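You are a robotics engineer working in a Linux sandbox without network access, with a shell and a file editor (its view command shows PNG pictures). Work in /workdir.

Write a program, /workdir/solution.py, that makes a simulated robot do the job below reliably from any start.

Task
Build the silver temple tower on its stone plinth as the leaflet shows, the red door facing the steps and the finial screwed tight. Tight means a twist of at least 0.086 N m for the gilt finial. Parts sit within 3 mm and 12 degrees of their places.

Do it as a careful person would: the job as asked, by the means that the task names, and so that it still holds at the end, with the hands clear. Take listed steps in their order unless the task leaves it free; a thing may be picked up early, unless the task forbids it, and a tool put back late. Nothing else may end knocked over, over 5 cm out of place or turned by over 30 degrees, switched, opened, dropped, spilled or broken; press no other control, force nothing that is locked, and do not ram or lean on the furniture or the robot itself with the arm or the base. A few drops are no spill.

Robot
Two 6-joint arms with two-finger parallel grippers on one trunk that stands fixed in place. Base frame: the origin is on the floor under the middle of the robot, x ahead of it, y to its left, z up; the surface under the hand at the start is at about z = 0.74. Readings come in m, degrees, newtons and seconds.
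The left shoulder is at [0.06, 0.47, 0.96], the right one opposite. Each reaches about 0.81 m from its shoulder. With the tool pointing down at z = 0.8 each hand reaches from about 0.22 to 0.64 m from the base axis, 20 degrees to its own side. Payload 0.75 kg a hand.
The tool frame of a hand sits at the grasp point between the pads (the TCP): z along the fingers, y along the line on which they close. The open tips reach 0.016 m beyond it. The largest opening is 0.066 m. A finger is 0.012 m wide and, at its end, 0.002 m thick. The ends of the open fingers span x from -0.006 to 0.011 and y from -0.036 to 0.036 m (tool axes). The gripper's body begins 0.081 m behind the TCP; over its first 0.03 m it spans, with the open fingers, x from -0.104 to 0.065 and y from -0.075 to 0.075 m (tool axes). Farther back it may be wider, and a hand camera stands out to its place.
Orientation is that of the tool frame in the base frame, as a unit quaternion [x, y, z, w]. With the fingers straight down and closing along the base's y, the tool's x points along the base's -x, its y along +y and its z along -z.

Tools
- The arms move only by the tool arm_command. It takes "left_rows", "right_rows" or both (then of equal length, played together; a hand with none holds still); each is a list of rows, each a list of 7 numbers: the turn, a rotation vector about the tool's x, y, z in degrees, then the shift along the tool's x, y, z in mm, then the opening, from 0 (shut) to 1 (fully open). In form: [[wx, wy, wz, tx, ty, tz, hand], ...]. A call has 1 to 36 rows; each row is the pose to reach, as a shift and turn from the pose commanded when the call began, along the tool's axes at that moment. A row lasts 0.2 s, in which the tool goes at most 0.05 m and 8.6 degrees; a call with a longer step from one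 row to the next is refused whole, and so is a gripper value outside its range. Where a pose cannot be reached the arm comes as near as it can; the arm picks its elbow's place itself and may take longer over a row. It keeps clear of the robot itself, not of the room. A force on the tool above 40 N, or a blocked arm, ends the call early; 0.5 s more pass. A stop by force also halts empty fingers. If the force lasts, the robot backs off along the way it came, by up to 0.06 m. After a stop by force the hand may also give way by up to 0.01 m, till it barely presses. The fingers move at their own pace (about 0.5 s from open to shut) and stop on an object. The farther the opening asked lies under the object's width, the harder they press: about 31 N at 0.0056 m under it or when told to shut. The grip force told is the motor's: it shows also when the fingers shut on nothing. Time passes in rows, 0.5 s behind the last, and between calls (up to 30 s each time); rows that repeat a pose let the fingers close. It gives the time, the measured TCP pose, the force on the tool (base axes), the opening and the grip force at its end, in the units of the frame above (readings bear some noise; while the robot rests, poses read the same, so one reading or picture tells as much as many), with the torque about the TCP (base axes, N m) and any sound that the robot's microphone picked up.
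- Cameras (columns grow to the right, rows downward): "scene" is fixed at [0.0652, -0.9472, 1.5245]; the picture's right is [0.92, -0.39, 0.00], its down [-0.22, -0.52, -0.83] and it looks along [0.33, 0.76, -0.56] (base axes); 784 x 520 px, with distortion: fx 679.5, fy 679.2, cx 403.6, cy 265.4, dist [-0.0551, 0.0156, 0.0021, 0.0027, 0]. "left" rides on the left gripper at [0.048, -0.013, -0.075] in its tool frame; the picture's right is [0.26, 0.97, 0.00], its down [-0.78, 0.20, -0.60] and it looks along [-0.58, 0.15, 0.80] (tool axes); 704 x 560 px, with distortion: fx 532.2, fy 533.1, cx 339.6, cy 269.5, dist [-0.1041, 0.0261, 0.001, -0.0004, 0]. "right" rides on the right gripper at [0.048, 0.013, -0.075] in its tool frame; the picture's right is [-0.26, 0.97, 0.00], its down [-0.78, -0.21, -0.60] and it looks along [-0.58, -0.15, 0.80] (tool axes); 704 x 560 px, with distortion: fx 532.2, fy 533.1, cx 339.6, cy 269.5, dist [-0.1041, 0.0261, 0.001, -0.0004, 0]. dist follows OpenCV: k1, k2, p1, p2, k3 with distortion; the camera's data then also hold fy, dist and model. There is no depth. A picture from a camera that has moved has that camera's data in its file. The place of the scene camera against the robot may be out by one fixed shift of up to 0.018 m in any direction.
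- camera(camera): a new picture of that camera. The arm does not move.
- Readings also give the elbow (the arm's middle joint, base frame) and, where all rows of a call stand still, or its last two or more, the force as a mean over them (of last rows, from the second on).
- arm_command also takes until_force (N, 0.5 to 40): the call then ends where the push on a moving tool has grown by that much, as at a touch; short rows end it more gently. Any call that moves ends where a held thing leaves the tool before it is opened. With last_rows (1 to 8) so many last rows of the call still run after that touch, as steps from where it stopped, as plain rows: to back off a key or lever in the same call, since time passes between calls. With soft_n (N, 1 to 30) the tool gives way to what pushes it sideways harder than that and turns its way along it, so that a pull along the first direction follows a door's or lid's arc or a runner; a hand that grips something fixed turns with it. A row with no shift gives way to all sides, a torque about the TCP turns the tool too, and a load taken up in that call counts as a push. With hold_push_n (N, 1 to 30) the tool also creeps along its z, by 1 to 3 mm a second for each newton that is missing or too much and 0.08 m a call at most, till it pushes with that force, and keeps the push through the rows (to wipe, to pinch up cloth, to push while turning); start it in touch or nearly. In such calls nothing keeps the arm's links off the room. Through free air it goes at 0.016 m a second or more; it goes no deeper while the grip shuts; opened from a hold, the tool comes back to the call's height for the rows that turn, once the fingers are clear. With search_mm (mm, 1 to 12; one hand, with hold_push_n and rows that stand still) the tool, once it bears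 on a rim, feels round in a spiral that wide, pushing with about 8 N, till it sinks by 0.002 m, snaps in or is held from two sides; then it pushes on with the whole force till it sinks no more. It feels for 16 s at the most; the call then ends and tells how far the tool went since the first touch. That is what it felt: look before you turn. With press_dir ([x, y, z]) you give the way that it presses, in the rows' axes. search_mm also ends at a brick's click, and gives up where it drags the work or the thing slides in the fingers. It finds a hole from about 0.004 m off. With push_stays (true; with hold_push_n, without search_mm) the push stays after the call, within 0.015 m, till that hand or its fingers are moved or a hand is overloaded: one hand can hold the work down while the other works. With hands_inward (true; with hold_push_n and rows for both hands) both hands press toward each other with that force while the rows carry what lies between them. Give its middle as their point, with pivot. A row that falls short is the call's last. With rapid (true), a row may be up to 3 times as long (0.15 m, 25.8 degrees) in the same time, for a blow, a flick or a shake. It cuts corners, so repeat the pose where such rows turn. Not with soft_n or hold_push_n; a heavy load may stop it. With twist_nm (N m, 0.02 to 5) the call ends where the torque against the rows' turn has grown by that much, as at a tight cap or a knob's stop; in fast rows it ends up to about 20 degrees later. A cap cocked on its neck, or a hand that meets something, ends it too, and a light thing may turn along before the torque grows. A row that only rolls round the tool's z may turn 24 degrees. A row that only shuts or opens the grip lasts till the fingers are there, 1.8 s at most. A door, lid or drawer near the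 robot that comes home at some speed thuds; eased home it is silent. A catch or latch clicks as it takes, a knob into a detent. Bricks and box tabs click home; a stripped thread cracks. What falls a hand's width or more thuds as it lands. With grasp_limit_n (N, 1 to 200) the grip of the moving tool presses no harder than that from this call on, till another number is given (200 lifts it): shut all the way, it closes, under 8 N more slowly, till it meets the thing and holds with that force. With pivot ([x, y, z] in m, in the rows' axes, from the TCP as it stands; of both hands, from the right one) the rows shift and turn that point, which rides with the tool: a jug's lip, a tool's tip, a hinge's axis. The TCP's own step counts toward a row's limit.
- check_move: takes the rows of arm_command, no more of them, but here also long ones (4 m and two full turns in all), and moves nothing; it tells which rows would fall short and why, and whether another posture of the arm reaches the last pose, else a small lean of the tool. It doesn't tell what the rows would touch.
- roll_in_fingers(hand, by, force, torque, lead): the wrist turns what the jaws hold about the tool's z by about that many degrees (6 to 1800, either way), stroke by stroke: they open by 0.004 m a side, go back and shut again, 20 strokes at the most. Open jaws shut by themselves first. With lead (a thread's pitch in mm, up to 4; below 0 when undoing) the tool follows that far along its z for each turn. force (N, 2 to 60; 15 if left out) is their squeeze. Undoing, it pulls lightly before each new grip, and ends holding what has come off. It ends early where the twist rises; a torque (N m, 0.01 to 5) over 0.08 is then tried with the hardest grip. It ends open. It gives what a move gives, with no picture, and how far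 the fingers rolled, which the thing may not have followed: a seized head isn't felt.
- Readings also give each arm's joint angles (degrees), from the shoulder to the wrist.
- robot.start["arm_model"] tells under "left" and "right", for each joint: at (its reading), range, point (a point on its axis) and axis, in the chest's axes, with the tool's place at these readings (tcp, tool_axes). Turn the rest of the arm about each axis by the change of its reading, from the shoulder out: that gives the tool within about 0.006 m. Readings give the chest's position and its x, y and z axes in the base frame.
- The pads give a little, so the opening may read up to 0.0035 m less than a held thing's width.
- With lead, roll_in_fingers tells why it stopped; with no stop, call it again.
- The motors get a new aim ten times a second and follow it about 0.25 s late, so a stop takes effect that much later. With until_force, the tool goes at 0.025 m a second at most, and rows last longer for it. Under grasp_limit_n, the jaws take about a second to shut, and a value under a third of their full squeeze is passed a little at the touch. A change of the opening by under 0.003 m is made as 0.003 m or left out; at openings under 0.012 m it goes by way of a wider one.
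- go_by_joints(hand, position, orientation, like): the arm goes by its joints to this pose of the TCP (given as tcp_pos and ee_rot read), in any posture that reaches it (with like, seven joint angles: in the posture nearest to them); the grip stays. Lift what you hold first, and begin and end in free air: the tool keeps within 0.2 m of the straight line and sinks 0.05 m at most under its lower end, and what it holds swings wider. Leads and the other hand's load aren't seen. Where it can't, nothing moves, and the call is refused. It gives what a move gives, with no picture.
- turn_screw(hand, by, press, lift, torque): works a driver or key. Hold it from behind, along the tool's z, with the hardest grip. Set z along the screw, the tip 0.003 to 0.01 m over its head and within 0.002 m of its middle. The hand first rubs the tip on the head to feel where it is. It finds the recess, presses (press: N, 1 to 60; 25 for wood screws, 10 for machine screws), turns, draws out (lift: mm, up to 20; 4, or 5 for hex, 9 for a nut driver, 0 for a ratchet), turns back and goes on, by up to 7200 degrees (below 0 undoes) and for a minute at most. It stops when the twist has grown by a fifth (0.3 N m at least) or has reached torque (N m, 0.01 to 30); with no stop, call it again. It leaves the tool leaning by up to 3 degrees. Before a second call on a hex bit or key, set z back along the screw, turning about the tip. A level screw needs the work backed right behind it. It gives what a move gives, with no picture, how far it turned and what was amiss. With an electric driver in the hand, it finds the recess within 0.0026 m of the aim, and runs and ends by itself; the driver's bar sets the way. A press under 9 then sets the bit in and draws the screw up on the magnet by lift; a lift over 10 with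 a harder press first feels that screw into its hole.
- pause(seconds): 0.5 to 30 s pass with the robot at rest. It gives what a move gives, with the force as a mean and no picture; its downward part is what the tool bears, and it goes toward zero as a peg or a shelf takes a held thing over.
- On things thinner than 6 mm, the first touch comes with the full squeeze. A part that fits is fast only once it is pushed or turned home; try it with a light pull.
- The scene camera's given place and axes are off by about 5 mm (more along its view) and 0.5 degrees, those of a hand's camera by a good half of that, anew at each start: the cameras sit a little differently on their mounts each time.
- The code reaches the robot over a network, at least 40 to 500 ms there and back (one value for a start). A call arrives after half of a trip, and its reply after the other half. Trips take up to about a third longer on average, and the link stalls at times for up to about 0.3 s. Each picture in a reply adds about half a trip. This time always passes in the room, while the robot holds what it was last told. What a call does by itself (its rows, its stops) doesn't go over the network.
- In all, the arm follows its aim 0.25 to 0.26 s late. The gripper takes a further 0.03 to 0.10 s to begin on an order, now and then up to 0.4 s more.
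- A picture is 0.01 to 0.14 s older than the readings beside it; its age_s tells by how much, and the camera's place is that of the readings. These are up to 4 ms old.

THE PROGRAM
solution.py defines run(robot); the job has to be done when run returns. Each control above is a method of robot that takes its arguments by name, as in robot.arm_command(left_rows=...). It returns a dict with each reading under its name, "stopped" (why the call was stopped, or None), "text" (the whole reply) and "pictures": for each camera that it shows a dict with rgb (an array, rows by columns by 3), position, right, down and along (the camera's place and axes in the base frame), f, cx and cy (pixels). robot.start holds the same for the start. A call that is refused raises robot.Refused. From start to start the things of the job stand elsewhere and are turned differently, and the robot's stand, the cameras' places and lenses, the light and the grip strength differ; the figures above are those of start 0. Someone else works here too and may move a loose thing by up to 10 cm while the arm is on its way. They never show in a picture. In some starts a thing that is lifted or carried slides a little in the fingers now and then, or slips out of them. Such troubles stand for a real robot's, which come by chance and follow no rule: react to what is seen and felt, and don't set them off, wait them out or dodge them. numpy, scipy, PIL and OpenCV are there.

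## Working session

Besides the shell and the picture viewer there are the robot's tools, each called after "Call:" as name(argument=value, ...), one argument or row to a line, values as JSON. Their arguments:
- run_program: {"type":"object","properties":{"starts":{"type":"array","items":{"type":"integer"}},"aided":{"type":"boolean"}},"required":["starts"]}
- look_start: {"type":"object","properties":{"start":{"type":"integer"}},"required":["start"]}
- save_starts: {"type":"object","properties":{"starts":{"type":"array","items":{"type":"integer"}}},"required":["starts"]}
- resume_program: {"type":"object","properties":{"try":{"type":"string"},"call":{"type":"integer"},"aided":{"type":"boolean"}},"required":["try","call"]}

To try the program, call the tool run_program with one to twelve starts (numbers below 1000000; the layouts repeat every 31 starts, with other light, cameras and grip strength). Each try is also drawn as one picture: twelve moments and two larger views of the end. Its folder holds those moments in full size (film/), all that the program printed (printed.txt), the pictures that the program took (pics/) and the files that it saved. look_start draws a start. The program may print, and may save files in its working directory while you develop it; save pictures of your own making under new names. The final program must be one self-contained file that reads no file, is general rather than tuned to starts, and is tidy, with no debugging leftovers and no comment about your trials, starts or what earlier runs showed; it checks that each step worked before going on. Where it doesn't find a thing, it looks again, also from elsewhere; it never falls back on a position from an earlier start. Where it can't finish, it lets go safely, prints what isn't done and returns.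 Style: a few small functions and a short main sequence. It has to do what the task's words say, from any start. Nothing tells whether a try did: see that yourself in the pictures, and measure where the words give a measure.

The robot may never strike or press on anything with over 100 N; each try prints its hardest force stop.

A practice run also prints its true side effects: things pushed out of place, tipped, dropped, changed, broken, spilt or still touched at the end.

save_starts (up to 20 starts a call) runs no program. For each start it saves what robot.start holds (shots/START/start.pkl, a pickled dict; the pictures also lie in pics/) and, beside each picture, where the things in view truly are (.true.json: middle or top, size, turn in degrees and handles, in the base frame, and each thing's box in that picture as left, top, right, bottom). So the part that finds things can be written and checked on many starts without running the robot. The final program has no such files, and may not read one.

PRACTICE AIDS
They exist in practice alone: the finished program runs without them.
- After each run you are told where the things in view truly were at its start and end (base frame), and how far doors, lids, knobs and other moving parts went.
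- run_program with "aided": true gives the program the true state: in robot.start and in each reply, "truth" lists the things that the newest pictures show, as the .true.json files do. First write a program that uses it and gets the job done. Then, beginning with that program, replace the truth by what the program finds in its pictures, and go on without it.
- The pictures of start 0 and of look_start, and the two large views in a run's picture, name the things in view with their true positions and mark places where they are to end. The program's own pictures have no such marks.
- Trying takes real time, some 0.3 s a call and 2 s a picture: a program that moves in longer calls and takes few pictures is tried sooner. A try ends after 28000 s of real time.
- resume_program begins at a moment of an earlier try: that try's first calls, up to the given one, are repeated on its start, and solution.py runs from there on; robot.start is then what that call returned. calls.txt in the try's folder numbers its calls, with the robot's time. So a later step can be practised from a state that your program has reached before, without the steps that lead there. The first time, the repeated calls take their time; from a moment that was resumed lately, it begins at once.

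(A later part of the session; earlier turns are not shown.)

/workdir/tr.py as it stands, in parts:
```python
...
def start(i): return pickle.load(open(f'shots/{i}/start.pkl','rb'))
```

View /workdir/runs/003_start2/pics/000_scene.png

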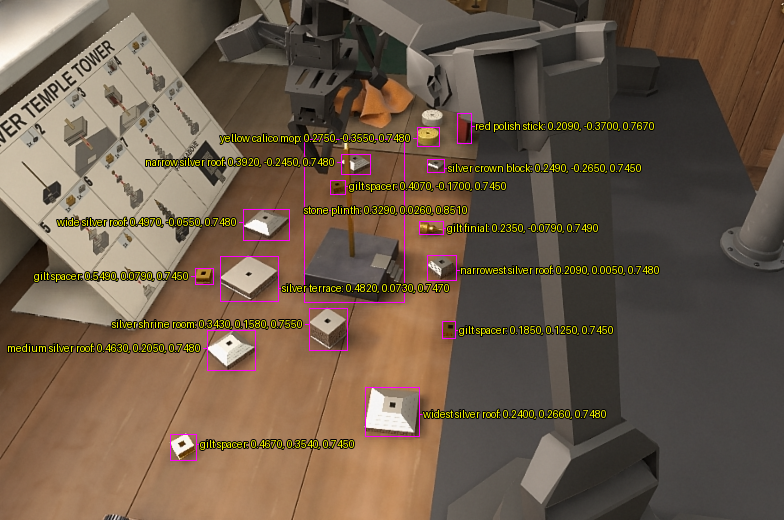

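```bash
cd /workdir; python3 -c "
import cv2,numpy as np
for k in range(0,12,6):
    g=[]
    for i in range(k,k+6):
        g.append(cv2.imread(f'shots/{i}/pics/000_left.png'))
    cv2.imwrite(f'v/l{k}.png',np.vstack([np.hstack(g[0:3]),np.hstack(g[3:6])]))
"
```

```text
(no output)
```

View /workdir/v/l0.png

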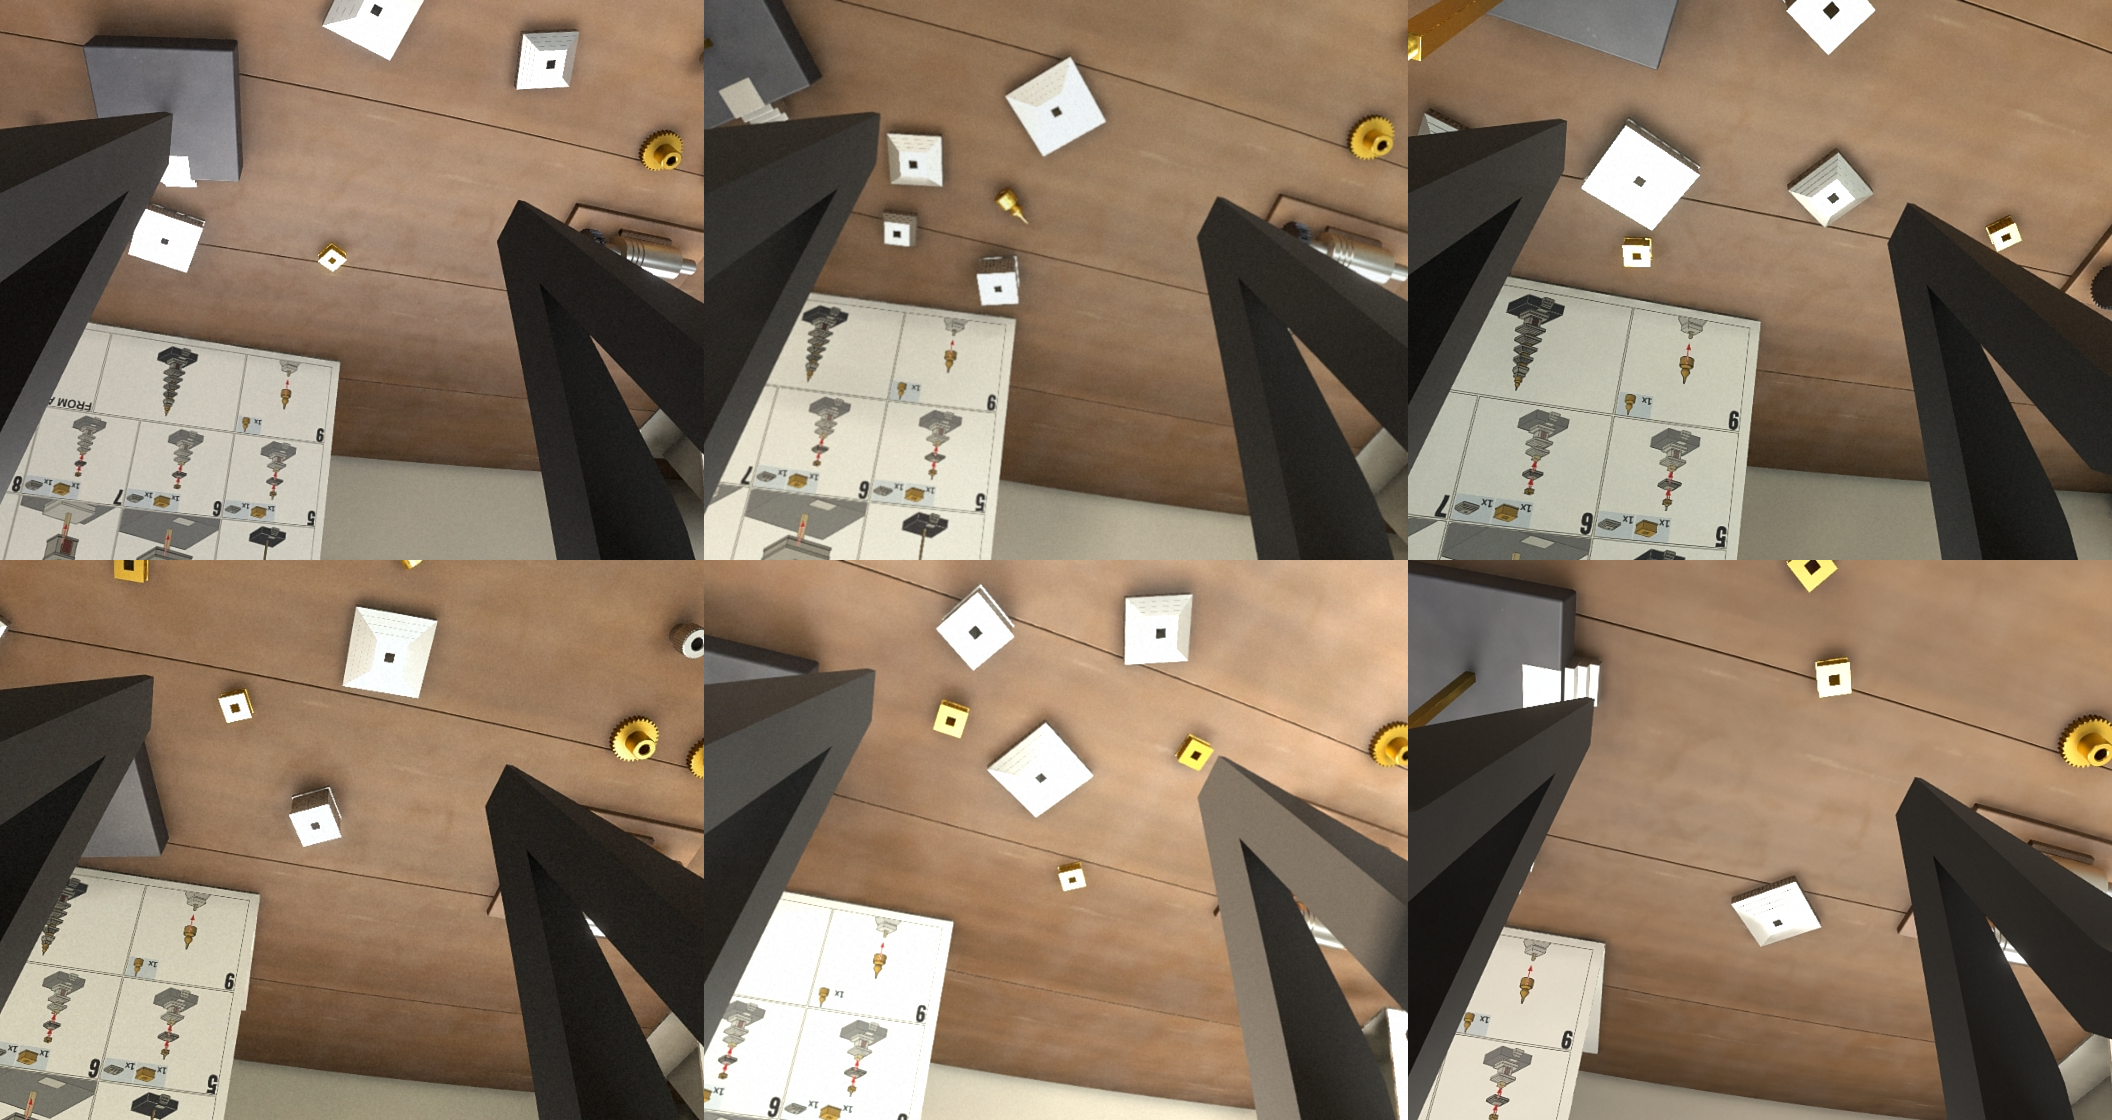

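View /workdir/v/sc6.png

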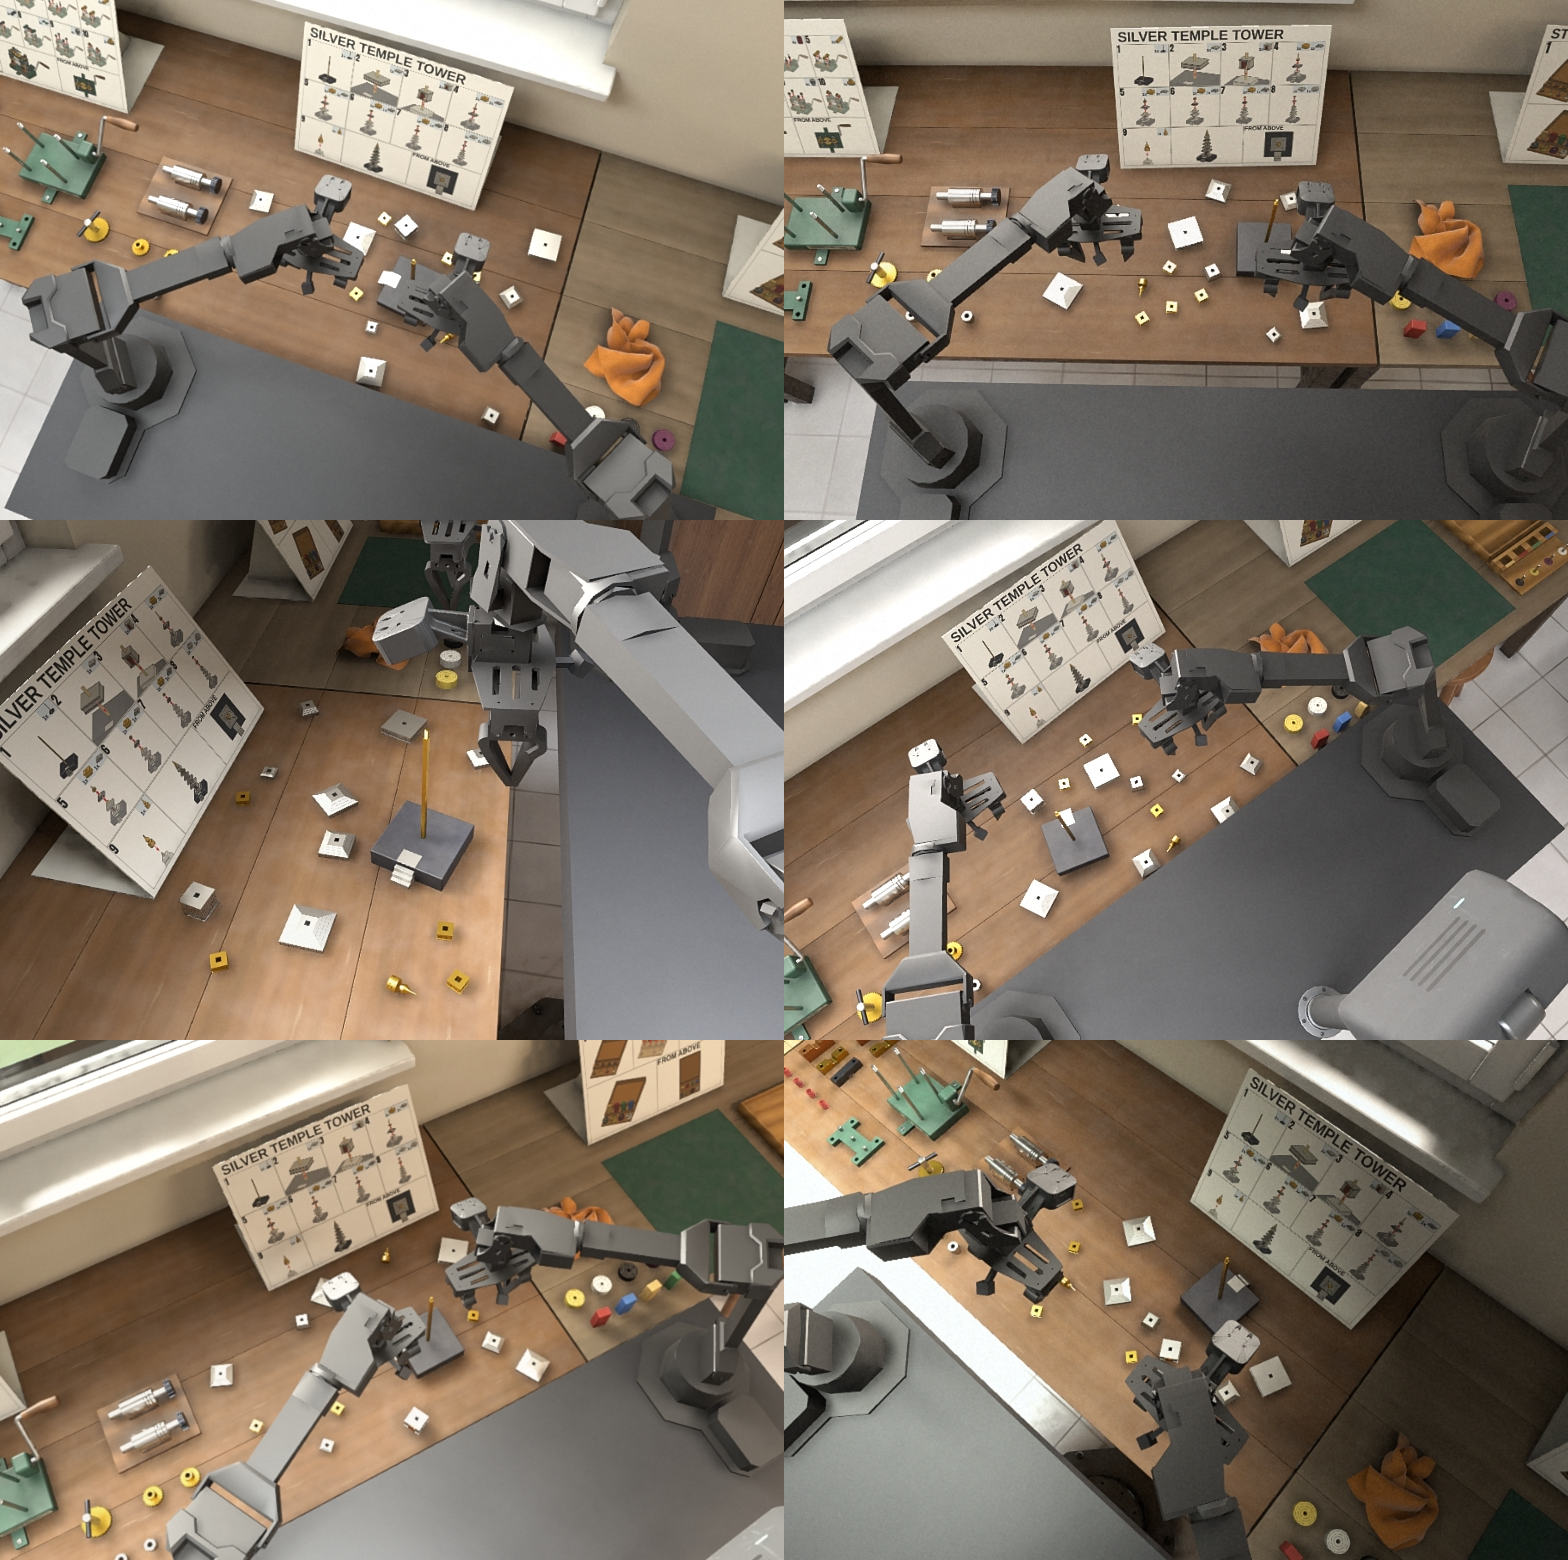

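```bash
cd /workdir; cat > base.py <<'E'
import numpy as np, cv2, pickle
from scipy.spatial.transform import Rotation as Rot
np.set_printoptions(precision=4,suppress=True,linewidth=160)
def rv(v): return Rot.from_rotvec(np.asarray(v,float)).as_matrix()
def rz(a): return rv([0,0,np.radians(a)])
def ry(a): return rv([0,np.radians(a),0])
def rx(a): return rv([np.radians(a),0,0])
DOWN=np.diag([-1.,1,-1])
def ori(yaw,tilt=0):
    # tilt>0: camera side (+x) up
    return rz(yaw)@DOWN@ry(tilt)
LOG=[]
class Arm:
    def __init__(s,robot,side):
        s.r=robot; s.side=side; s.upd(robot.start); s.grip=1.0
    def upd(s,rep,tag=''):
        s.rep=rep
        s.p=np.array(rep[s.side+'_tcp_pos']); s.R=Rot.from_quat(rep[s.side+'_ee_rot']).as_matrix()
        s.q=np.array(rep[s.side+'_joint angles']); s.f=np.array(rep[s.side+'_force']); s.open=rep[s.side+'_opening']
        LOG.append({k:(v if k!='pictures' else {c:{a:b for a,b in p.items() if a!='rgb'} for c,p in v.items()}) for k,v in rep.items()})
        return rep
    def rows(s,p,R,step=0.04,ang=8.,hold=1):
        d=s.R.T@(np.asarray(p)-s.p); w=Rot.from_matrix(s.R.T@R).as_rotvec(degrees=True)
        n=int(max(1,np.ceil(np.linalg.norm(d)/step),np.ceil(np.linalg.norm(w)/ang)))
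        rows=[[*(w*k/n),*(d*1000*k/n),s.grip] for k in range(1,n+1)]
        return [[float(x) for x in r] for r in rows+[rows[-1]]*hold]
    def move(s,p,R=None,step=0.04,ang=8.,hold=1,**kw):
        R=s.R if R is None else R
        rep=s.upd(s.r.arm_command(**{s.side+'_rows':s.rows(p,R,step,ang,hold)},**kw))
        print(s.side,'t',rep['time_s'],'err',(s.p-p)*1000,Rot.from_matrix(s.R@R.T).as_rotvec(degrees=True).round(2),'q',s.q,'f',s.f,rep['stopped'],list(rep['pictures']))
        return rep
    def joints(s,p,R,like=None):
        kw={} if like is None else dict(like=[float(x) for x in like])
        rep=s.upd(s.r.go_by_joints(hand=s.side,position=[float(x) for x in p],orientation=Rot.from_matrix(R).as_quat().tolist(),**kw))
        print(s.side,'J t',rep['time_s'],'err',(s.p-p)*1000,Rot.from_matrix(s.R@R.T).as_rotvec(degrees=True).round(2),'q',s.q,'f',s.f,rep['stopped'])
        return rep
    def setgrip(s,g,n=3,**kw):
        s.grip=g
        rep=s.upd(s.r.arm_command(**{s.side+'_rows':[[0,0,0,0,0,0,g]]*n},**kw))
        print(s.side,'grip',g,s.open,rep[s.side+'_grasp_force'],rep['stopped'])
        return rep
    def look(s,cam=None):
        rep=s.upd(s.r.camera(camera=cam or s.side)); print('pic',len(LOG),cam or s.side); return rep['pictures'][cam or s.side]
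def save(): pickle.dump(LOG,open('log.pkl','wb'))
E
cat > e1.py <<'E'
def run(robot):
    L=Arm(robot,'left'); R=Arm(robot,'right')
    print([m for m in dir(robot) if not m.startswith('_')])
    print(robot.start.get('truth'))
    rep=L.move([0.3,0.2,1.08],ori(0)); print(rep['text']); print(rep.keys())
    L.move([0.3,0.2,1.08],ori(0))
    L.move([0.3,0.2,1.08],ori(0))
    # right camera looks at the left gripper from the side
    R.move([0.3,-0.12,1.12],ori(90,-50))
    R.move([0.3,-0.12,1.12],ori(90,-60))
    L.move([0.3,0.12,1.08],ori(0))
    rep=robot.camera(camera='right'); print(rep['text']); print(rep.keys())
    L.move([0.3,0.12,1.08],ori(-90)); R.look()
    L.move([0.3,0.12,1.08],ori(0,40)); R.look()
    R.look('scene')
    save()
E
cat base.py e1.py > solution.py
```

```text
(no output)
```

Call:
run_program(
  starts=[0],
  aided=true,
)

```text
start 0: the program crashed; ended at 14 s after 9 calls; force stops 0; side effects: none; picture: runs/004_start0/film.png
truly, at the start (base frame, m): stone plinth middle [0.417, 0.02, 0.851], turned 99.0 degrees; silver terrace middle [0.539, 0.017, 0.747], turned -13.0 degrees; silver shrine room middle [0.292, -0.177, 0.755], turned -87.0 degrees; widest silver roof middle [0.3, 0.16, 0.748], turned -104.0 degrees; gilt spacer middle [0.257, -0.011, 0.745], turned -95.0 degrees; wide silver roof middle [0.533, -0.24, 0.748], turned -129.0 degrees; gilt spacer middle [0.534, 0.178, 0.745], turned 150.0 degrees; medium silver roof middle [0.307, 0.303, 0.748], turned -74.0 degrees; gilt spacer middle [0.29, -0.106, 0.745], turned 72.0 degrees; narrow silver roof middle [0.604, -0.133, 0.748], turned 16.0 degrees; gilt spacer middle [0.479, -0.168, 0.745], turned 140.0 degrees; narrowest silver roof middle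 [0.355, -0.276, 0.748], turned 144.0 degrees; silver crown block middle [0.311, -0.044, 0.745], turned 19.0 degrees; gilt finial middle [0.467, -0.088, 0.749], turned 21.0 degrees; red polish stick middle [0.259, -0.42, 0.767], turned -100.0 degrees
truly, at the end (base frame, m): stone plinth middle [0.417, 0.02, 0.851], turned 99.0 degrees; silver terrace middle [0.539, 0.017, 0.747], turned -13.0 degrees; silver shrine room middle [0.292, -0.177, 0.755], turned -87.0 degrees; widest silver roof middle [0.3, 0.16, 0.748], turned -104.0 degrees; gilt spacer middle [0.257, -0.011, 0.745], turned -95.0 degrees; wide silver roof middle [0.533, -0.24, 0.748], turned -129.0 degrees; gilt spacer middle [0.534, 0.178, 0.745], turned 150.0 degrees; medium silver roof middle [0.307, 0.303, 0.748], turned -74.0 degrees; gilt spacer middle [0.29, -0.106, 0.745], turned 72.0 degrees; narrow silver roof middle [0.604, -0.133, 0.748], turned 16.0 degrees; gilt spacer middle [0.479, -0.168, 0.745], turned 140.0 degrees; narrowest silver roof middle [0.355, -0.276, 0.748], turned 144.0 degrees; silver crown block middle [0.311, -0.044, 0.745], turned 19.0 degrees; gilt finial middle [0.467, -0.088, 0.749], turned 21.0 degrees
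, 85.5, 0.1, 94.1, 48.5]
left_elbow: [0.1041, 0.4201, 1.2578]
right_tcp_pos: [0.2739, -0.0953, 1.0734]
right_ee_rot: [-0.001, 1.0, -0.005, -0.003]
right_force: [-1.4, -0.8, -2.2]
right_wrist_torque: [0.23, -0.21, -0.05]
right_opening: 0.0659
right_grasp_force: 0.1
right_joint angles: [60.3, 15.3, 0.0, 67.1, 0.0, 98.3, 60.2]
right_elbow: [0.1281, -0.3511, 1.2339]
left joints allow a turn about the tool's z of: [220.0, -120.0]
chest position: [-0.0, -0.0, 0.96]
chest axes: [[1.0, 0.0, 0.0], [0.0, 1.0, 0.0], [0.0, 0.0, 1.0]]
dict_keys(['stopped', 'text', 'time_s', 'left_tcp_pos', 'left_ee_rot', 'left_force', 'left_wrist_torque', 'left_opening', 'left_grasp_force', 'left_joint angles', 'left_elbow', 'right_tcp_pos', 'right_ee_rot', 'right_force', 'right_wrist_torque', 'right_opening', 'right_grasp_force', 'right_joint angles', 'right_elbow', "left joints allow a turn about the tool's z of", 'chest position', 'chest axes', 'truth', 'pictures'])
left t 2.6 err [ 0.1  0.1 -0.4] [0.23 0.23 0.11] q [48.3  0.6  0.  85.5  0.1 94.1 48.4] f [  8.7 -11.1   5. ] None []
left t 3.7 err [0.3 0.3 1. ] [-0.34 -0.34 -0.34] q [48.3  0.2  0.  85.8  0.  93.6 48. ] f [ 10.4 -12.1   6.8] None []
right t 7.3 err [ 0.8  0.3 -0.1] [ 0.12 -0.04 -0.11] q [ 39.3  -9.1   0.  102.4  44.   58.5 -64.9] f [5.3 5.9 3.8] None []
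right t 8.6 err [ 1.   0.5 -4.7] [-0.67  0.88  0.42] q [ 36.2 -10.    0.  109.3  58.9  55.1 -78.3] f [10.5  8.2  2.8] None []
left t 10.1 err [-0.6  4.   7.3] [-0.92 -0.57  0.  ] q [55.3 12.   0.  69.3  0.  97.7 55.3] f [-10.   15.1 -11. ] None []
taken
dict_keys(['stopped', 'text', 'taken', 'truth', 'pictures'])
left t 13.8 err [-0.2 -0.4  1. ] [ 0.16 -0.32  0.65] q [ 55.8  13.5   0.   68.3  -0.4  98.3 -33.7] f [-7.5 11.6 -7.2] None []
Traceback (most recent call last):
  File "solution.py", line 57, in run
    L.move([0.3,0.12,1.08],ori(-90)); R.look()
                                      ~~~~~~^^
  File "solution.py", line 43, in look
    rep=s.upd(s.r.camera(camera=cam or s.side)); print('pic',len(LOG),cam or s.side); return rep['pictures'][cam or s.side]
  File "solution.py", line 18, in upd
    s.p=np.array(rep[s.side+'_tcp_pos']); s.R=Rot.from_quat(rep[s.side+'_ee_rot']).as_matrix()
                 ~~~^^^^^^^^^^^^^^^^^^^
KeyError: 'right_tcp_pos'
```

```bash
cd /workdir; ls -R runs/004_start0 | head -40; cat runs/004_start0/calls.txt; head -c 3000 runs/004_start0/printed.txt | cut -c1-600
```

```text
runs/004_start0:
calls.txt
film
film.png
pics
printed.txt
solution.py

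runs/004_start0/film:
00_0s.png
01_0s.png
02_7s.png
03_7s.png
04_7s.png
05_7s.png
06_14s.png
07_14s.png
08_14s.png
09_14s.png
10_14s.png
11_14s.png

runs/004_start0/pics:
000_left.json
000_left.png
000_right.json
000_right.png
000_scene.json
000_scene.png
008_right.json
008_right.png
011_right.json
011_right.png
1 1.5 s arm_command
2 2.6 s arm_command
3 3.7 s arm_command
4 7.3 s arm_command
5 8.6 s arm_command
6 10.1 s arm_command
7 10.3 s camera
8 13.8 s arm_command
9 14.0 s camera
['Refused', 'start']
[{'name': 'stone plinth', 'centre': [0.417, 0.02, 0.851], 'size': [0.11, 0.128, 0.222], 'yaw': 99.0, 'tilt': 0, 'foot_top_z': [0.74, 0.962]}, {'name': 'silver terrace', 'centre': [0.539, 0.017, 0.747], 'size': [0.058, 0.058, 0.014], 'yaw': -13.0, 'tilt': 0, 'foot_top_z': [0.74, 0.754]}, {'name': 'silver shrine room', 'centre': [0.292, -0.177, 0.755], 'size': [0.034, 0.034, 0.03], 'yaw': -87.0, 'tilt': 0, 'foot_top_z': [0.74, 0.77]}, {'name': 'widest silver roof', 'centre': [0.3, 0.16, 0.748], 'size': [0.058, 0.058, 0.017], 'yaw': -104.0, 'tilt': 0, 'foot_top_z': [0.74, 0.757]}, {'name': 'gilt 
left t 1.5 err [ 0.5 -1.6 -4.9] [0.69 0.69 0.11] q [48.4  1.4  0.  85.5  0.1 94.1 48.5] f [ 11.2 -14.    7.2] None []
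time_s: 1.5
left_tcp_pos: [0.3005, 0.1984, 1.0751]
left_ee_rot: [-0.001, 1.0, 0.006, -0.006]
left_force: [11.2, -14.0, 7.2]
left_wrist_torque: [0.3, 0.33, 0.05]
left_opening: 0.0659
left_grasp_force: 0.0
left_joint angles: [48.4, 1.4, 0.0, 85.5, 0.1, 94.1, 48.5]
left_elbow: [0.1041, 0.4201, 1.2578]
right_tcp_pos: [0.2739, -0.0953, 1.0734]
right_ee_rot: [-0.001, 1.0, -0.005, -0.003]
right_force: [-1.4, -0.8, -2.2]
right_wrist_torque: [0.23, -0.21, -0.05]
right_opening: 0.0659
right_grasp_force: 0.1
right_joint angles: [60.3, 15.3, 0.0, 67.1, 0.0, 98.3, 60.2]
right_elbow: [0.1281, -0.3511, 1.2339]
left joints allow a turn about the tool's z of: [220.0, -120.0]
ch
```

View /workdir/runs/004_start0/film.png

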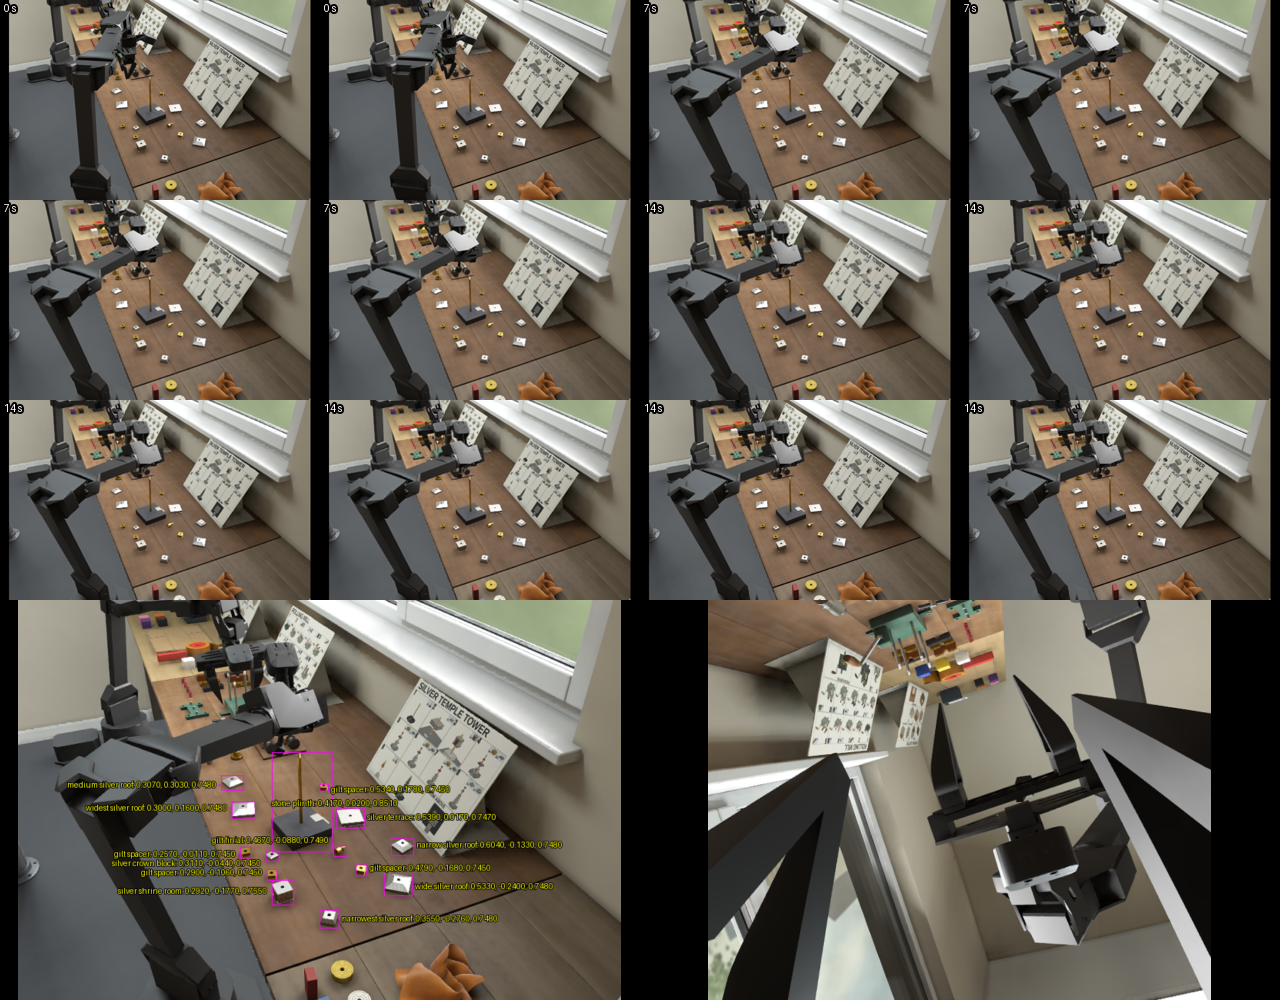

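```bash
cd /workdir; python3 -c "
import cv2,numpy as np
a=cv2.imread('runs/004_start0/pics/008_right.png')[::-1,::-1]; b=cv2.imread('runs/004_start0/pics/011_right.png')[::-1,::-1]
g=lambda a:(255*(a/255.)**0.6).astype(np.uint8)
cv2.imwrite('v/a.png',cv2.resize(np.hstack([g(a),g(b)]),None,fx=1.4,fy=1.4))
"; cat runs/004_start0/pics/008_right.json
```

```text
{"position": [0.2879, -0.2089, 1.1126], "right": [-0.9639, 0.125, 0.2349], "down": [0.2212, -0.115, 0.9684], "along": [0.148, 0.9855, 0.0832], "f": 532.2, "cx": 339.6, "cy": 269.5, "fy": 533.1, "dist": [-0.1041, 0.0261, 0.001, -0.0004, 0], "model": "radial", "age_s": 0.035}
```

View /workdir/v/a.png

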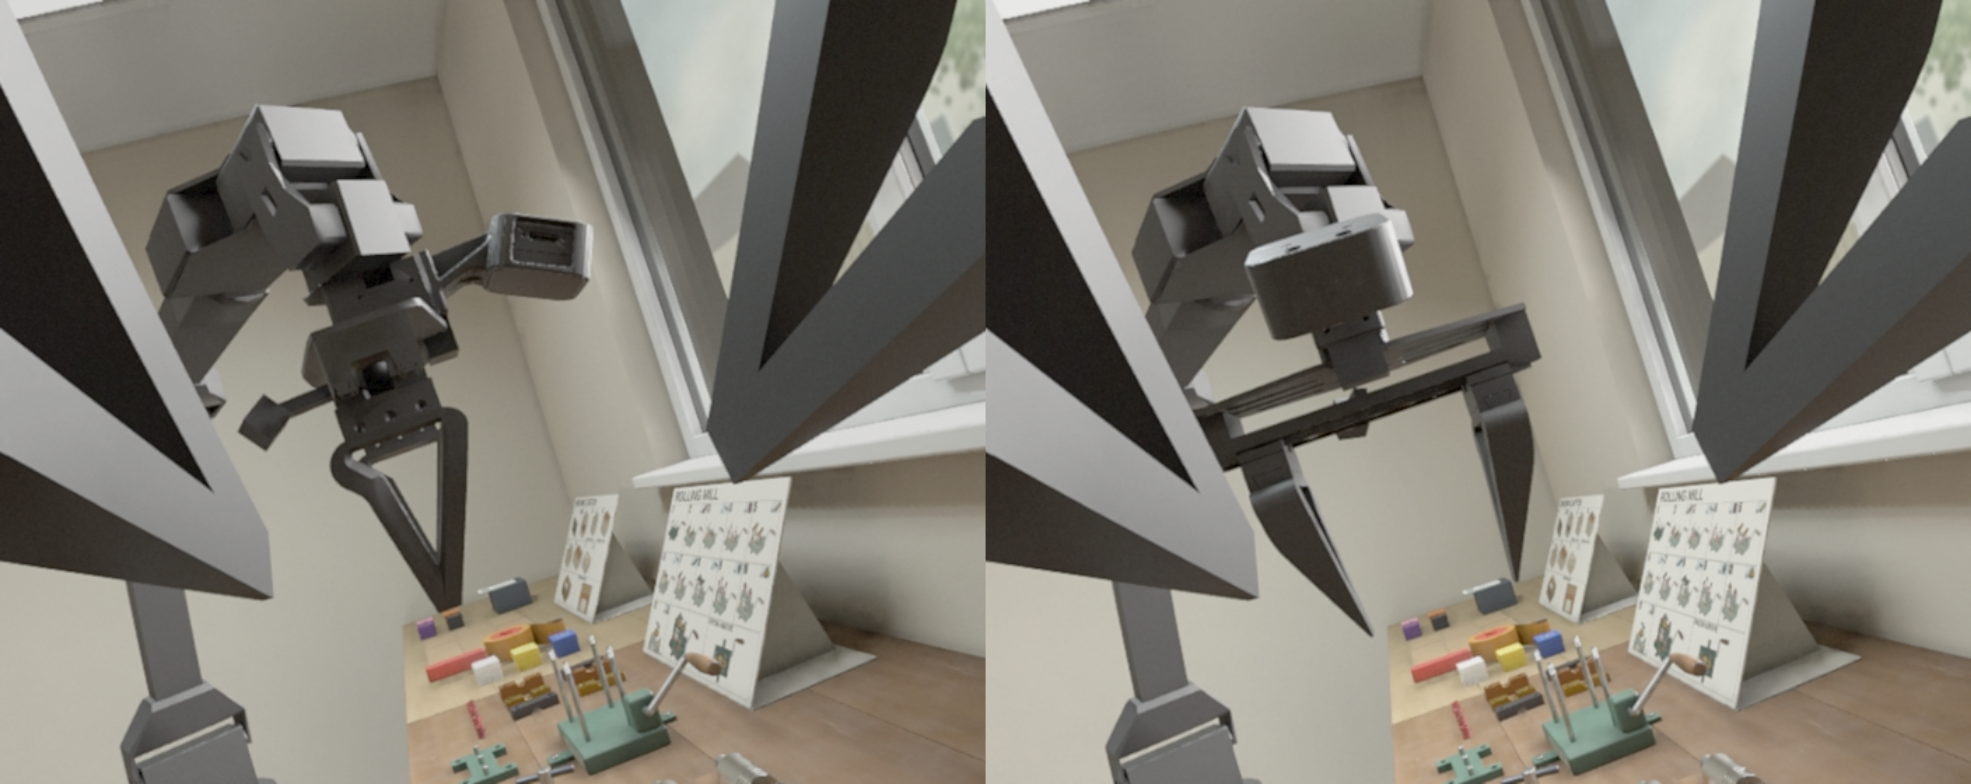

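```bash
cd /workdir; cat > base.py <<'E'
import numpy as np, cv2, pickle
from scipy.spatial.transform import Rotation as Rot
np.set_printoptions(precision=4,suppress=True,linewidth=160)
def rv(v): return Rot.from_rotvec(np.asarray(v,float)).as_matrix()
def rz(a): return rv([0,0,np.radians(a)])
def ry(a): return rv([0,np.radians(a),0])
def rx(a): return rv([np.radians(a),0,0])
DOWN=np.diag([-1.,1,-1])
def ori(yaw,tilt=0):
    # yaw: azimuth of -x tool; tilt>0: camera side (+x) up, fingers point to azimuth yaw+180
    return rz(yaw)@DOWN@ry(tilt)
L1,L2,L3,OFF=0.30594,0.3,0.2,11.31
SG={'left':np.array([-1,1,1,-1,1,-1.]),'right':np.ones(6)}
SH={'left':np.array([0.06,0.47,0.96]),'right':np.array([0.06,-0.47,0.96])}
LO=np.array([-175,-104,2,-175,-105,-175.]);HI=np.array([175,70,178,175,126,175.])
def fk(side,q,full=False):
    a=np.asarray(q)*SG[side]; B=rz(a[0]); F=B@ry(a[1]+a[2])
    e=SH[side]+B@ry(a[1]+OFF)[:,2]*L1; w=e+F[:,2]*L2
    R=F@rz(a[3])@ry(a[4])@rz(a[5]); p=w+R[:,2]*L3
    if full:
        ax=np.array([[0,0,1],B[:,1],B[:,1],F[:,2],(F@rz(a[3]))[:,1],R[:,2]])*SG[side][:,None]
        pt=np.array([SH[side],SH[side],e,w,w,w])
        return p,R,np.vstack([np.cross(ax,p-pt).T,ax.T])
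    return p,R
def ik(side,p,R,flip=False):
    w=np.asarray(p)-R[:,2]*L3-SH[side]; d=np.linalg.norm(w)
    if d>L1+L2-1e-4: return None
    a0=np.degrees(np.arctan2(w[1],w[0])); el=np.degrees(np.arctan2(np.hypot(w[0],w[1]),w[2]))
    u=el-np.degrees(np.arccos((L1**2+d*d-L2**2)/(2*L1*d))); f=el+np.degrees(np.arccos((L2**2+d*d-L1**2)/(2*L2*d)))
    M=(rz(a0)@ry(f)).T@R; s=-1 if flip else 1
    a=[a0,u-OFF,f-u+OFF,np.degrees(np.arctan2(s*M[1,2],s*M[0,2])),s*np.degrees(np.arccos(np.clip(M[2,2],-1,1))),np.degrees(np.arctan2(s*M[2,1],-s*M[2,0]))]
    return np.array(a)*SG[side]
def okq(q,m=2): return q is not None and (q>LO+m).all() and (q<HI-m).all()
LOG=[]
class Arm:
    def __init__(s,robot,side):
        s.r=robot; s.side=side; s.cp=None; s.upd(robot.start); s.grip=1.0; s.cp,s.cR=s.p.copy(),s.R.copy(); s.verbose=True
    def upd(s,rep,tag=''):
        s.rep=rep
        s.p=np.array(rep[s.side+'_tcp_pos']); s.R=Rot.from_quat(rep[s.side+'_ee_rot']).as_matrix()
        s.q=np.delete(rep[s.side+'_joint angles'],2); s.f=np.array(rep[s.side+'_force']); s.open=rep[s.side+'_opening']; s.t=np.array(rep[s.side+'_wrist_torque'])
        if s.cp is not None: LOG.append(dict(kind='move',side=s.side,cp=s.cp.copy(),cR=s.cR.copy(),p=s.p,R=s.R,q=s.q,f=s.f,t=s.t,stopped=rep['stopped'],tag=tag,open=s.open,time=rep['time_s']))
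        return rep
    def play(s,poses,tag='',**kw):
        for i in range(0,len(poses),36):
            ch=poses[i:i+36]
            rows=[[float(x) for x in [*Rot.from_matrix(s.cR.T@R).as_rotvec(degrees=True),*(s.cR.T@(p-s.cp)*1000),s.grip]] for p,R in ch]
            rep=s.r.arm_command(**{s.side+'_rows':rows},**kw)
            s.cp,s.cR=np.array(ch[-1][0]),ch[-1][1]
            s.upd(rep,tag)
            if rep['stopped']: print('STOPPED',rep['stopped']); break
        if s.verbose: print(s.side,tag,'t',rep['time_s'],'p',s.p,'err',((s.p-s.cp)*1000).round(1),'q',s.q,'f',s.f)
        return rep
    def line(s,p,R=None,step=0.04,ang=8.,hold=1,tag='',**kw):
        R=s.cR if R is None else R; p=np.asarray(p,float)
        w=Rot.from_matrix(s.cR.T@R).as_rotvec(); d=p-s.cp
        n=int(max(1,np.ceil(np.linalg.norm(d)/step),np.ceil(np.degrees(np.linalg.norm(w))/ang)))
        P=[(s.cp+d*k/n,s.cR@rv(w*k/n)) for k in range(1,n+1)]
        return s.play(P+P[-1:]*hold,tag,**kw)
    def via(s,p,R,tag=''):
        # joint-space move
        q0=ik(s.side,s.cp,s.cR); q1=ik(s.side,p,R)
        assert okq(q1),(p,q1)
        n=2
        while True:
            P=[fk(s.side,q0+(q1-q0)*k/n) for k in range(n+1)]
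            if all(np.linalg.norm(a[0]-b[0])<0.045 and Rot.from_matrix(a[1].T@b[1]).magnitude()<np.radians(8.3) for a,b in zip(P,P[1:])): break
            n+=1
        P=P[1:]+P[-1:]
        for i in range(0,len(P),18): rep=s.play(P[i:i+18],tag)
        return rep
    def setgrip(s,g,n=3,**kw):
        s.grip=g
        rep=s.upd(s.r.arm_command(**{s.side+'_rows':[[0,0,0,0,0,0,g]]*n},**kw))
        print(s.side,'grip',g,s.open,rep[s.side+'_grasp_force'],rep['stopped'])
        return rep
    def look(s,tag='',cam=None):
        cam=cam or s.side
        rep=s.r.camera(camera=cam); pic=rep['pictures'][cam]
        n=sum(l['kind']=='pic' for l in LOG); name=f'p{n:03d}_{tag}.png'
        cv2.imwrite(name,np.ascontiguousarray(pic['rgb'][...,::-1]))
        LOG.append(dict(kind='pic',side=s.side,cam=cam,name=name,pic={k:v for k,v in pic.items() if k!='rgb'},p=s.p,R=s.R,q=s.q,truth=rep.get('truth'),open=s.open)); s.truth=rep.get('truth'); return pic
def save(): pickle.dump(LOG,open('log.pkl','wb'))
CAM={'left':(np.array([0.048,-0.013,-0.075]),np.array([-0.58,0.15,0.8])),'right':(np.array([0.048,0.013,-0.075]),np.array([-0.58,-0.15,0.8]))}
def viewpose(side,target,dist,R):
    c,a=CAM[side]; d=-c/np.linalg.norm(c)
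    return np.asarray(target)-R@(c+d*dist)
E
cat > e1.py <<'E'
def run(robot):
    L=Arm(robot,'left'); R=Arm(robot,'right')
    T={}
    for t in robot.start['truth']: T.setdefault(t['name'],[]).append(t)
    def view(A,name,dist,yaw,tilt,k=0,dz=0,high=1.05):
        c=np.array(T[name][k]['centre'])+[0,0,dz]; Rm=ori(yaw,tilt); p=viewpose(A.side,c,dist,Rm)
        q=ik(A.side,p,Rm); print(name,p,q)
        if not okq(q): return
        A.line(p,Rm); A.look(name.replace(' ','_'))
    L.line([0.25,0.33,1.05]); 
    R.line([0.27,-0.2,1.0])
    view(R,'silver shrine room',0.17,0,0)
    view(R,'silver shrine room',0.15,0,-25)
    view(R,'silver shrine room',0.17,80,-25)
    view(R,'silver shrine room',0.17,160,-10)
    view(R,'narrowest silver roof',0.14,90,-25)
    view(R,'narrowest silver roof',0.14,0,20)
    view(R,'gilt spacer',0.14,0,-20,k=2)
    view(R,'silver crown block',0.16,30,-25)
    R.line(R.cp+[0,-0.1,0.1])
    view(R,'wide silver roof',0.16,40,-30)
    view(R,'gilt finial',0.16,100,-20)
    view(R,'gilt finial',0.16,60,-20)
    R.line(R.cp+[0,-0.1,0.15])
    view(R,'stone plinth',0.15,60,-45,dz=0.10)
    view(R,'stone plinth',0.14,60,-20,dz=0.11)
    R.line([0.3,-0.3,1.05],ori(0,0))
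    view(L,'widest silver roof',0.17,0,-25)
    view(L,'widest silver roof',0.17,0,15)
    L.line([0.4,0.25,0.95])
    view(L,'silver terrace',0.17,-60,-25)
    view(L,'stone plinth',0.25,-90,-25,dz=-0.08)
    L.line([0.45,0.2,1.05],ori(-30,-30))
    L.line([0.5,0.1,1.05],ori(-20,-30)); L.look('leaflet')
    L.setgrip(0); L.look('shut')
    save()
E
cat base.py e1.py > solution.py
```

```text
(no output)
```

Call:
run_program(
  starts=[0],
  aided=true,
)

```text
start 0: the program ran to its end; ended at 59 s after 45 calls; force stops 0; side effects: none; picture: runs/005_start0/film.png
truly, at the start (base frame, m): stone plinth middle [0.417, 0.02, 0.851], turned 99.0 degrees; silver terrace middle [0.539, 0.017, 0.747], turned -13.0 degrees; silver shrine room middle [0.292, -0.177, 0.755], turned -87.0 degrees; widest silver roof middle [0.3, 0.16, 0.748], turned -104.0 degrees; gilt spacer middle [0.257, -0.011, 0.745], turned -95.0 degrees; wide silver roof middle [0.533, -0.24, 0.748], turned -129.0 degrees; gilt spacer middle [0.534, 0.178, 0.745], turned 150.0 degrees; medium silver roof middle [0.307, 0.303, 0.748], turned -74.0 degrees; gilt spacer middle [0.29, -0.106, 0.745], turned 72.0 degrees; narrow silver roof middle [0.604, -0.133, 0.748], turned 16.0 degrees; gilt spacer middle [0.479, -0.168, 0.745], turned 140.0 degrees; narrowest silver roof middle [0.355, -0.276, 0.748], turned 144.0 degrees; silver crown block middle [0.311, -0.044, 0.745], turned 19.0 degrees; gilt finial middle [0.467, -0.088, 0.749], turned 21.0 degrees; red polish stick middle [0.259, -0.42, 0.767], turned -100.0 degrees
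truly, at the end (base frame, m): stone plinth middle [0.41, 0.024, 0.851], turned 99.0 degrees; silver terrace middle [0.539, 0.017, 0.747], turned -13.0 degrees; silver shrine room middle [0.292, -0.177, 0.755], turned -87.0 degrees; widest silver roof middle [0.3, 0.16, 0.748], turned -104.0 degrees; gilt spacer middle [0.257, -0.011, 0.745], turned -95.0 degrees; wide silver roof middle [0.533, -0.24, 0.748], turned -129.0 degrees; gilt spacer middle [0.534, 0.178, 0.745], turned 150.0 degrees; medium silver roof middle [0.307, 0.303, 0.748], turned -74.0 degrees; gilt spacer middle [0.29, -0.106, 0.745], turned 72.0 degrees; narrow silver roof middle [0.604, -0.133, 0.748], turned 16.0 degrees; gilt spacer middle [0.479, -0.168, 0.745], turned 140.0 degrees; narrowest silver roof middle [0.369, -0.227, 0.748], turned 147.0 degrees; silver crown block middle [0.311, -0.044, 0.745], turned 19.0 degrees; gilt finial middle [0.467, -0.088, 0.749], turned 21.0 degrees; leaflet middle [0.775, 0.006, 0.873], turned -92.0 degrees; red polish stick middle [0.259, -0.42, 0.767], turned -100.0 degrees
06 -69.161 ]
right  t 25.6 p [ 0.3879 -0.2606  0.7954] err [-91.5  11.2  15.5] q [ 42.1  18.8 129.1 -62.9  21.2 100.8] f [ 5.3  6.4 -2.7]
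gilt finial [ 0.4666 -0.144   0.7911] [ 31.7208  41.2218  82.6298  24.1125  51.0554 -82.7395]
right  t 28.4 p [ 0.4597 -0.1566  0.811 ] err [ -6.9 -12.6  19.9] q [ 34.5  31.9  96.1  16.4  35.  -36.3] f [-12.4  -7.7   2.5]
gilt finial [ 0.4307 -0.1306  0.7911] [ 39.7769  33.0666  98.6608  13.6268  30.1209 -30.9368]
right  t 30.8 p [ 0.4436 -0.1242  0.8116] err [12.9  6.4 20.5] q [ 44.8  33.1  93.4 -12.3  36.1  34.9] f [-10.2 -11.5   2.5]
right  t 33.0 p [ 0.3816 -0.1983  0.9514] err [-49.1  32.3  10.3] q [ 43.5   4.8 107.4  -8.8  51.1  29.2] f [10.3 11.3 -2.1]
stone plinth [ 0.3805 -0.0259  0.9637] [ 52.1667  15.1396 100.2778  15.9143  20.5771 -20.5021]
right  t 35.3 p [ 0.4758 -0.0168  0.9824] err [95.3  9.1 18.7] q [ 54.9  30.4  71.5 -34.   45.4  53.5] f [-10.  -15.4  -0.8]
stone plinth [ 0.3911 -0.0104  0.991 ] [53.439  29.192  63.4158  2.4238 67.5311 -7.0952]
right  t 37.1 p [ 0.4918 -0.0095  1.0053] err [100.7   0.9  14.3] q [ 50.4  53.2  18.1 -11.2  87.8  29.8] f [-11.7 -14.3  -2.8]
right  t 40.1 p [ 0.2342 -0.1683  1.0383] err [-65.8 131.7 -11.7] q [ 61.1  -3.8  98.6  -2.   82.4 102.2] f [ 7.7 12.1  3. ]
widest silver roof [0.2331 0.1484 0.7904] [ 74.5929  20.9563 124.4751 -44.0088  35.9038 111.1286]
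left  t 42.6 p [0.2363 0.151  0.7947] err [3.2 2.6 4.3] q [ 74.1  20.3 124.6 -43.7  36.4 110.3] f [-2.8 10.1  5.8]
widest silver roof [0.276  0.1484 0.8235] [ 50.2119  25.7362 102.9565  13.0584  61.6689  42.9509]
left  t 45.0 p [0.2754 0.1483 0.8271] err [-0.6 -0.1  3.6] q [ 50.3  25.  103.4  13.1  61.3  42.7] f [-10.1  10.6   0.5]
left  t 47.5 p [0.3979 0.2493 0.9405] err [-2.1 -0.7 -9.5] q [29.2 21.3 85.3  8.  87.8 27.8] f [-4.3  1.7 -8.5]
silver terrace [0.4956 0.0691 0.7894] [ 39.7994  45.5233  75.9681  14.4666  35.7439 -30.2686]
left  t 50.2 p [0.4938 0.0721 0.7918] err [-1.8  3.   2.4] q [ 39.6  45.1  76.3  14.5  36.6 -30.1] f [-11.9  10.5   5.3]
stone plinth [0.3939 0.1537 0.8558] [ 34.7661  21.6086 105.2049  30.8526  42.6079 -76.2848]
left  t 52.2 p [0.393  0.1524 0.8471] err [-0.9 -1.3 -8.7] q [ 34.9  23.1 104.7  31.2  42.7 -76.6] f [11.4 -9.3 -6.7]
left  t 55.0 p [0.4503 0.2018 1.0361] err [  0.3   1.8 -13.9] q [35.5  4.4 93.8 -2.9 53.7  6.7] f [  0.3   1.3 -10.1]
left  t 56.5 p [0.4986 0.1029 1.0516] err [-1.4  2.9  1.6] q [ 43.8  24.6  62.2 -12.3  65.7  26.1] f [-14.9  15.   -8.6]
left grip 0 0.0 24.1 None
```

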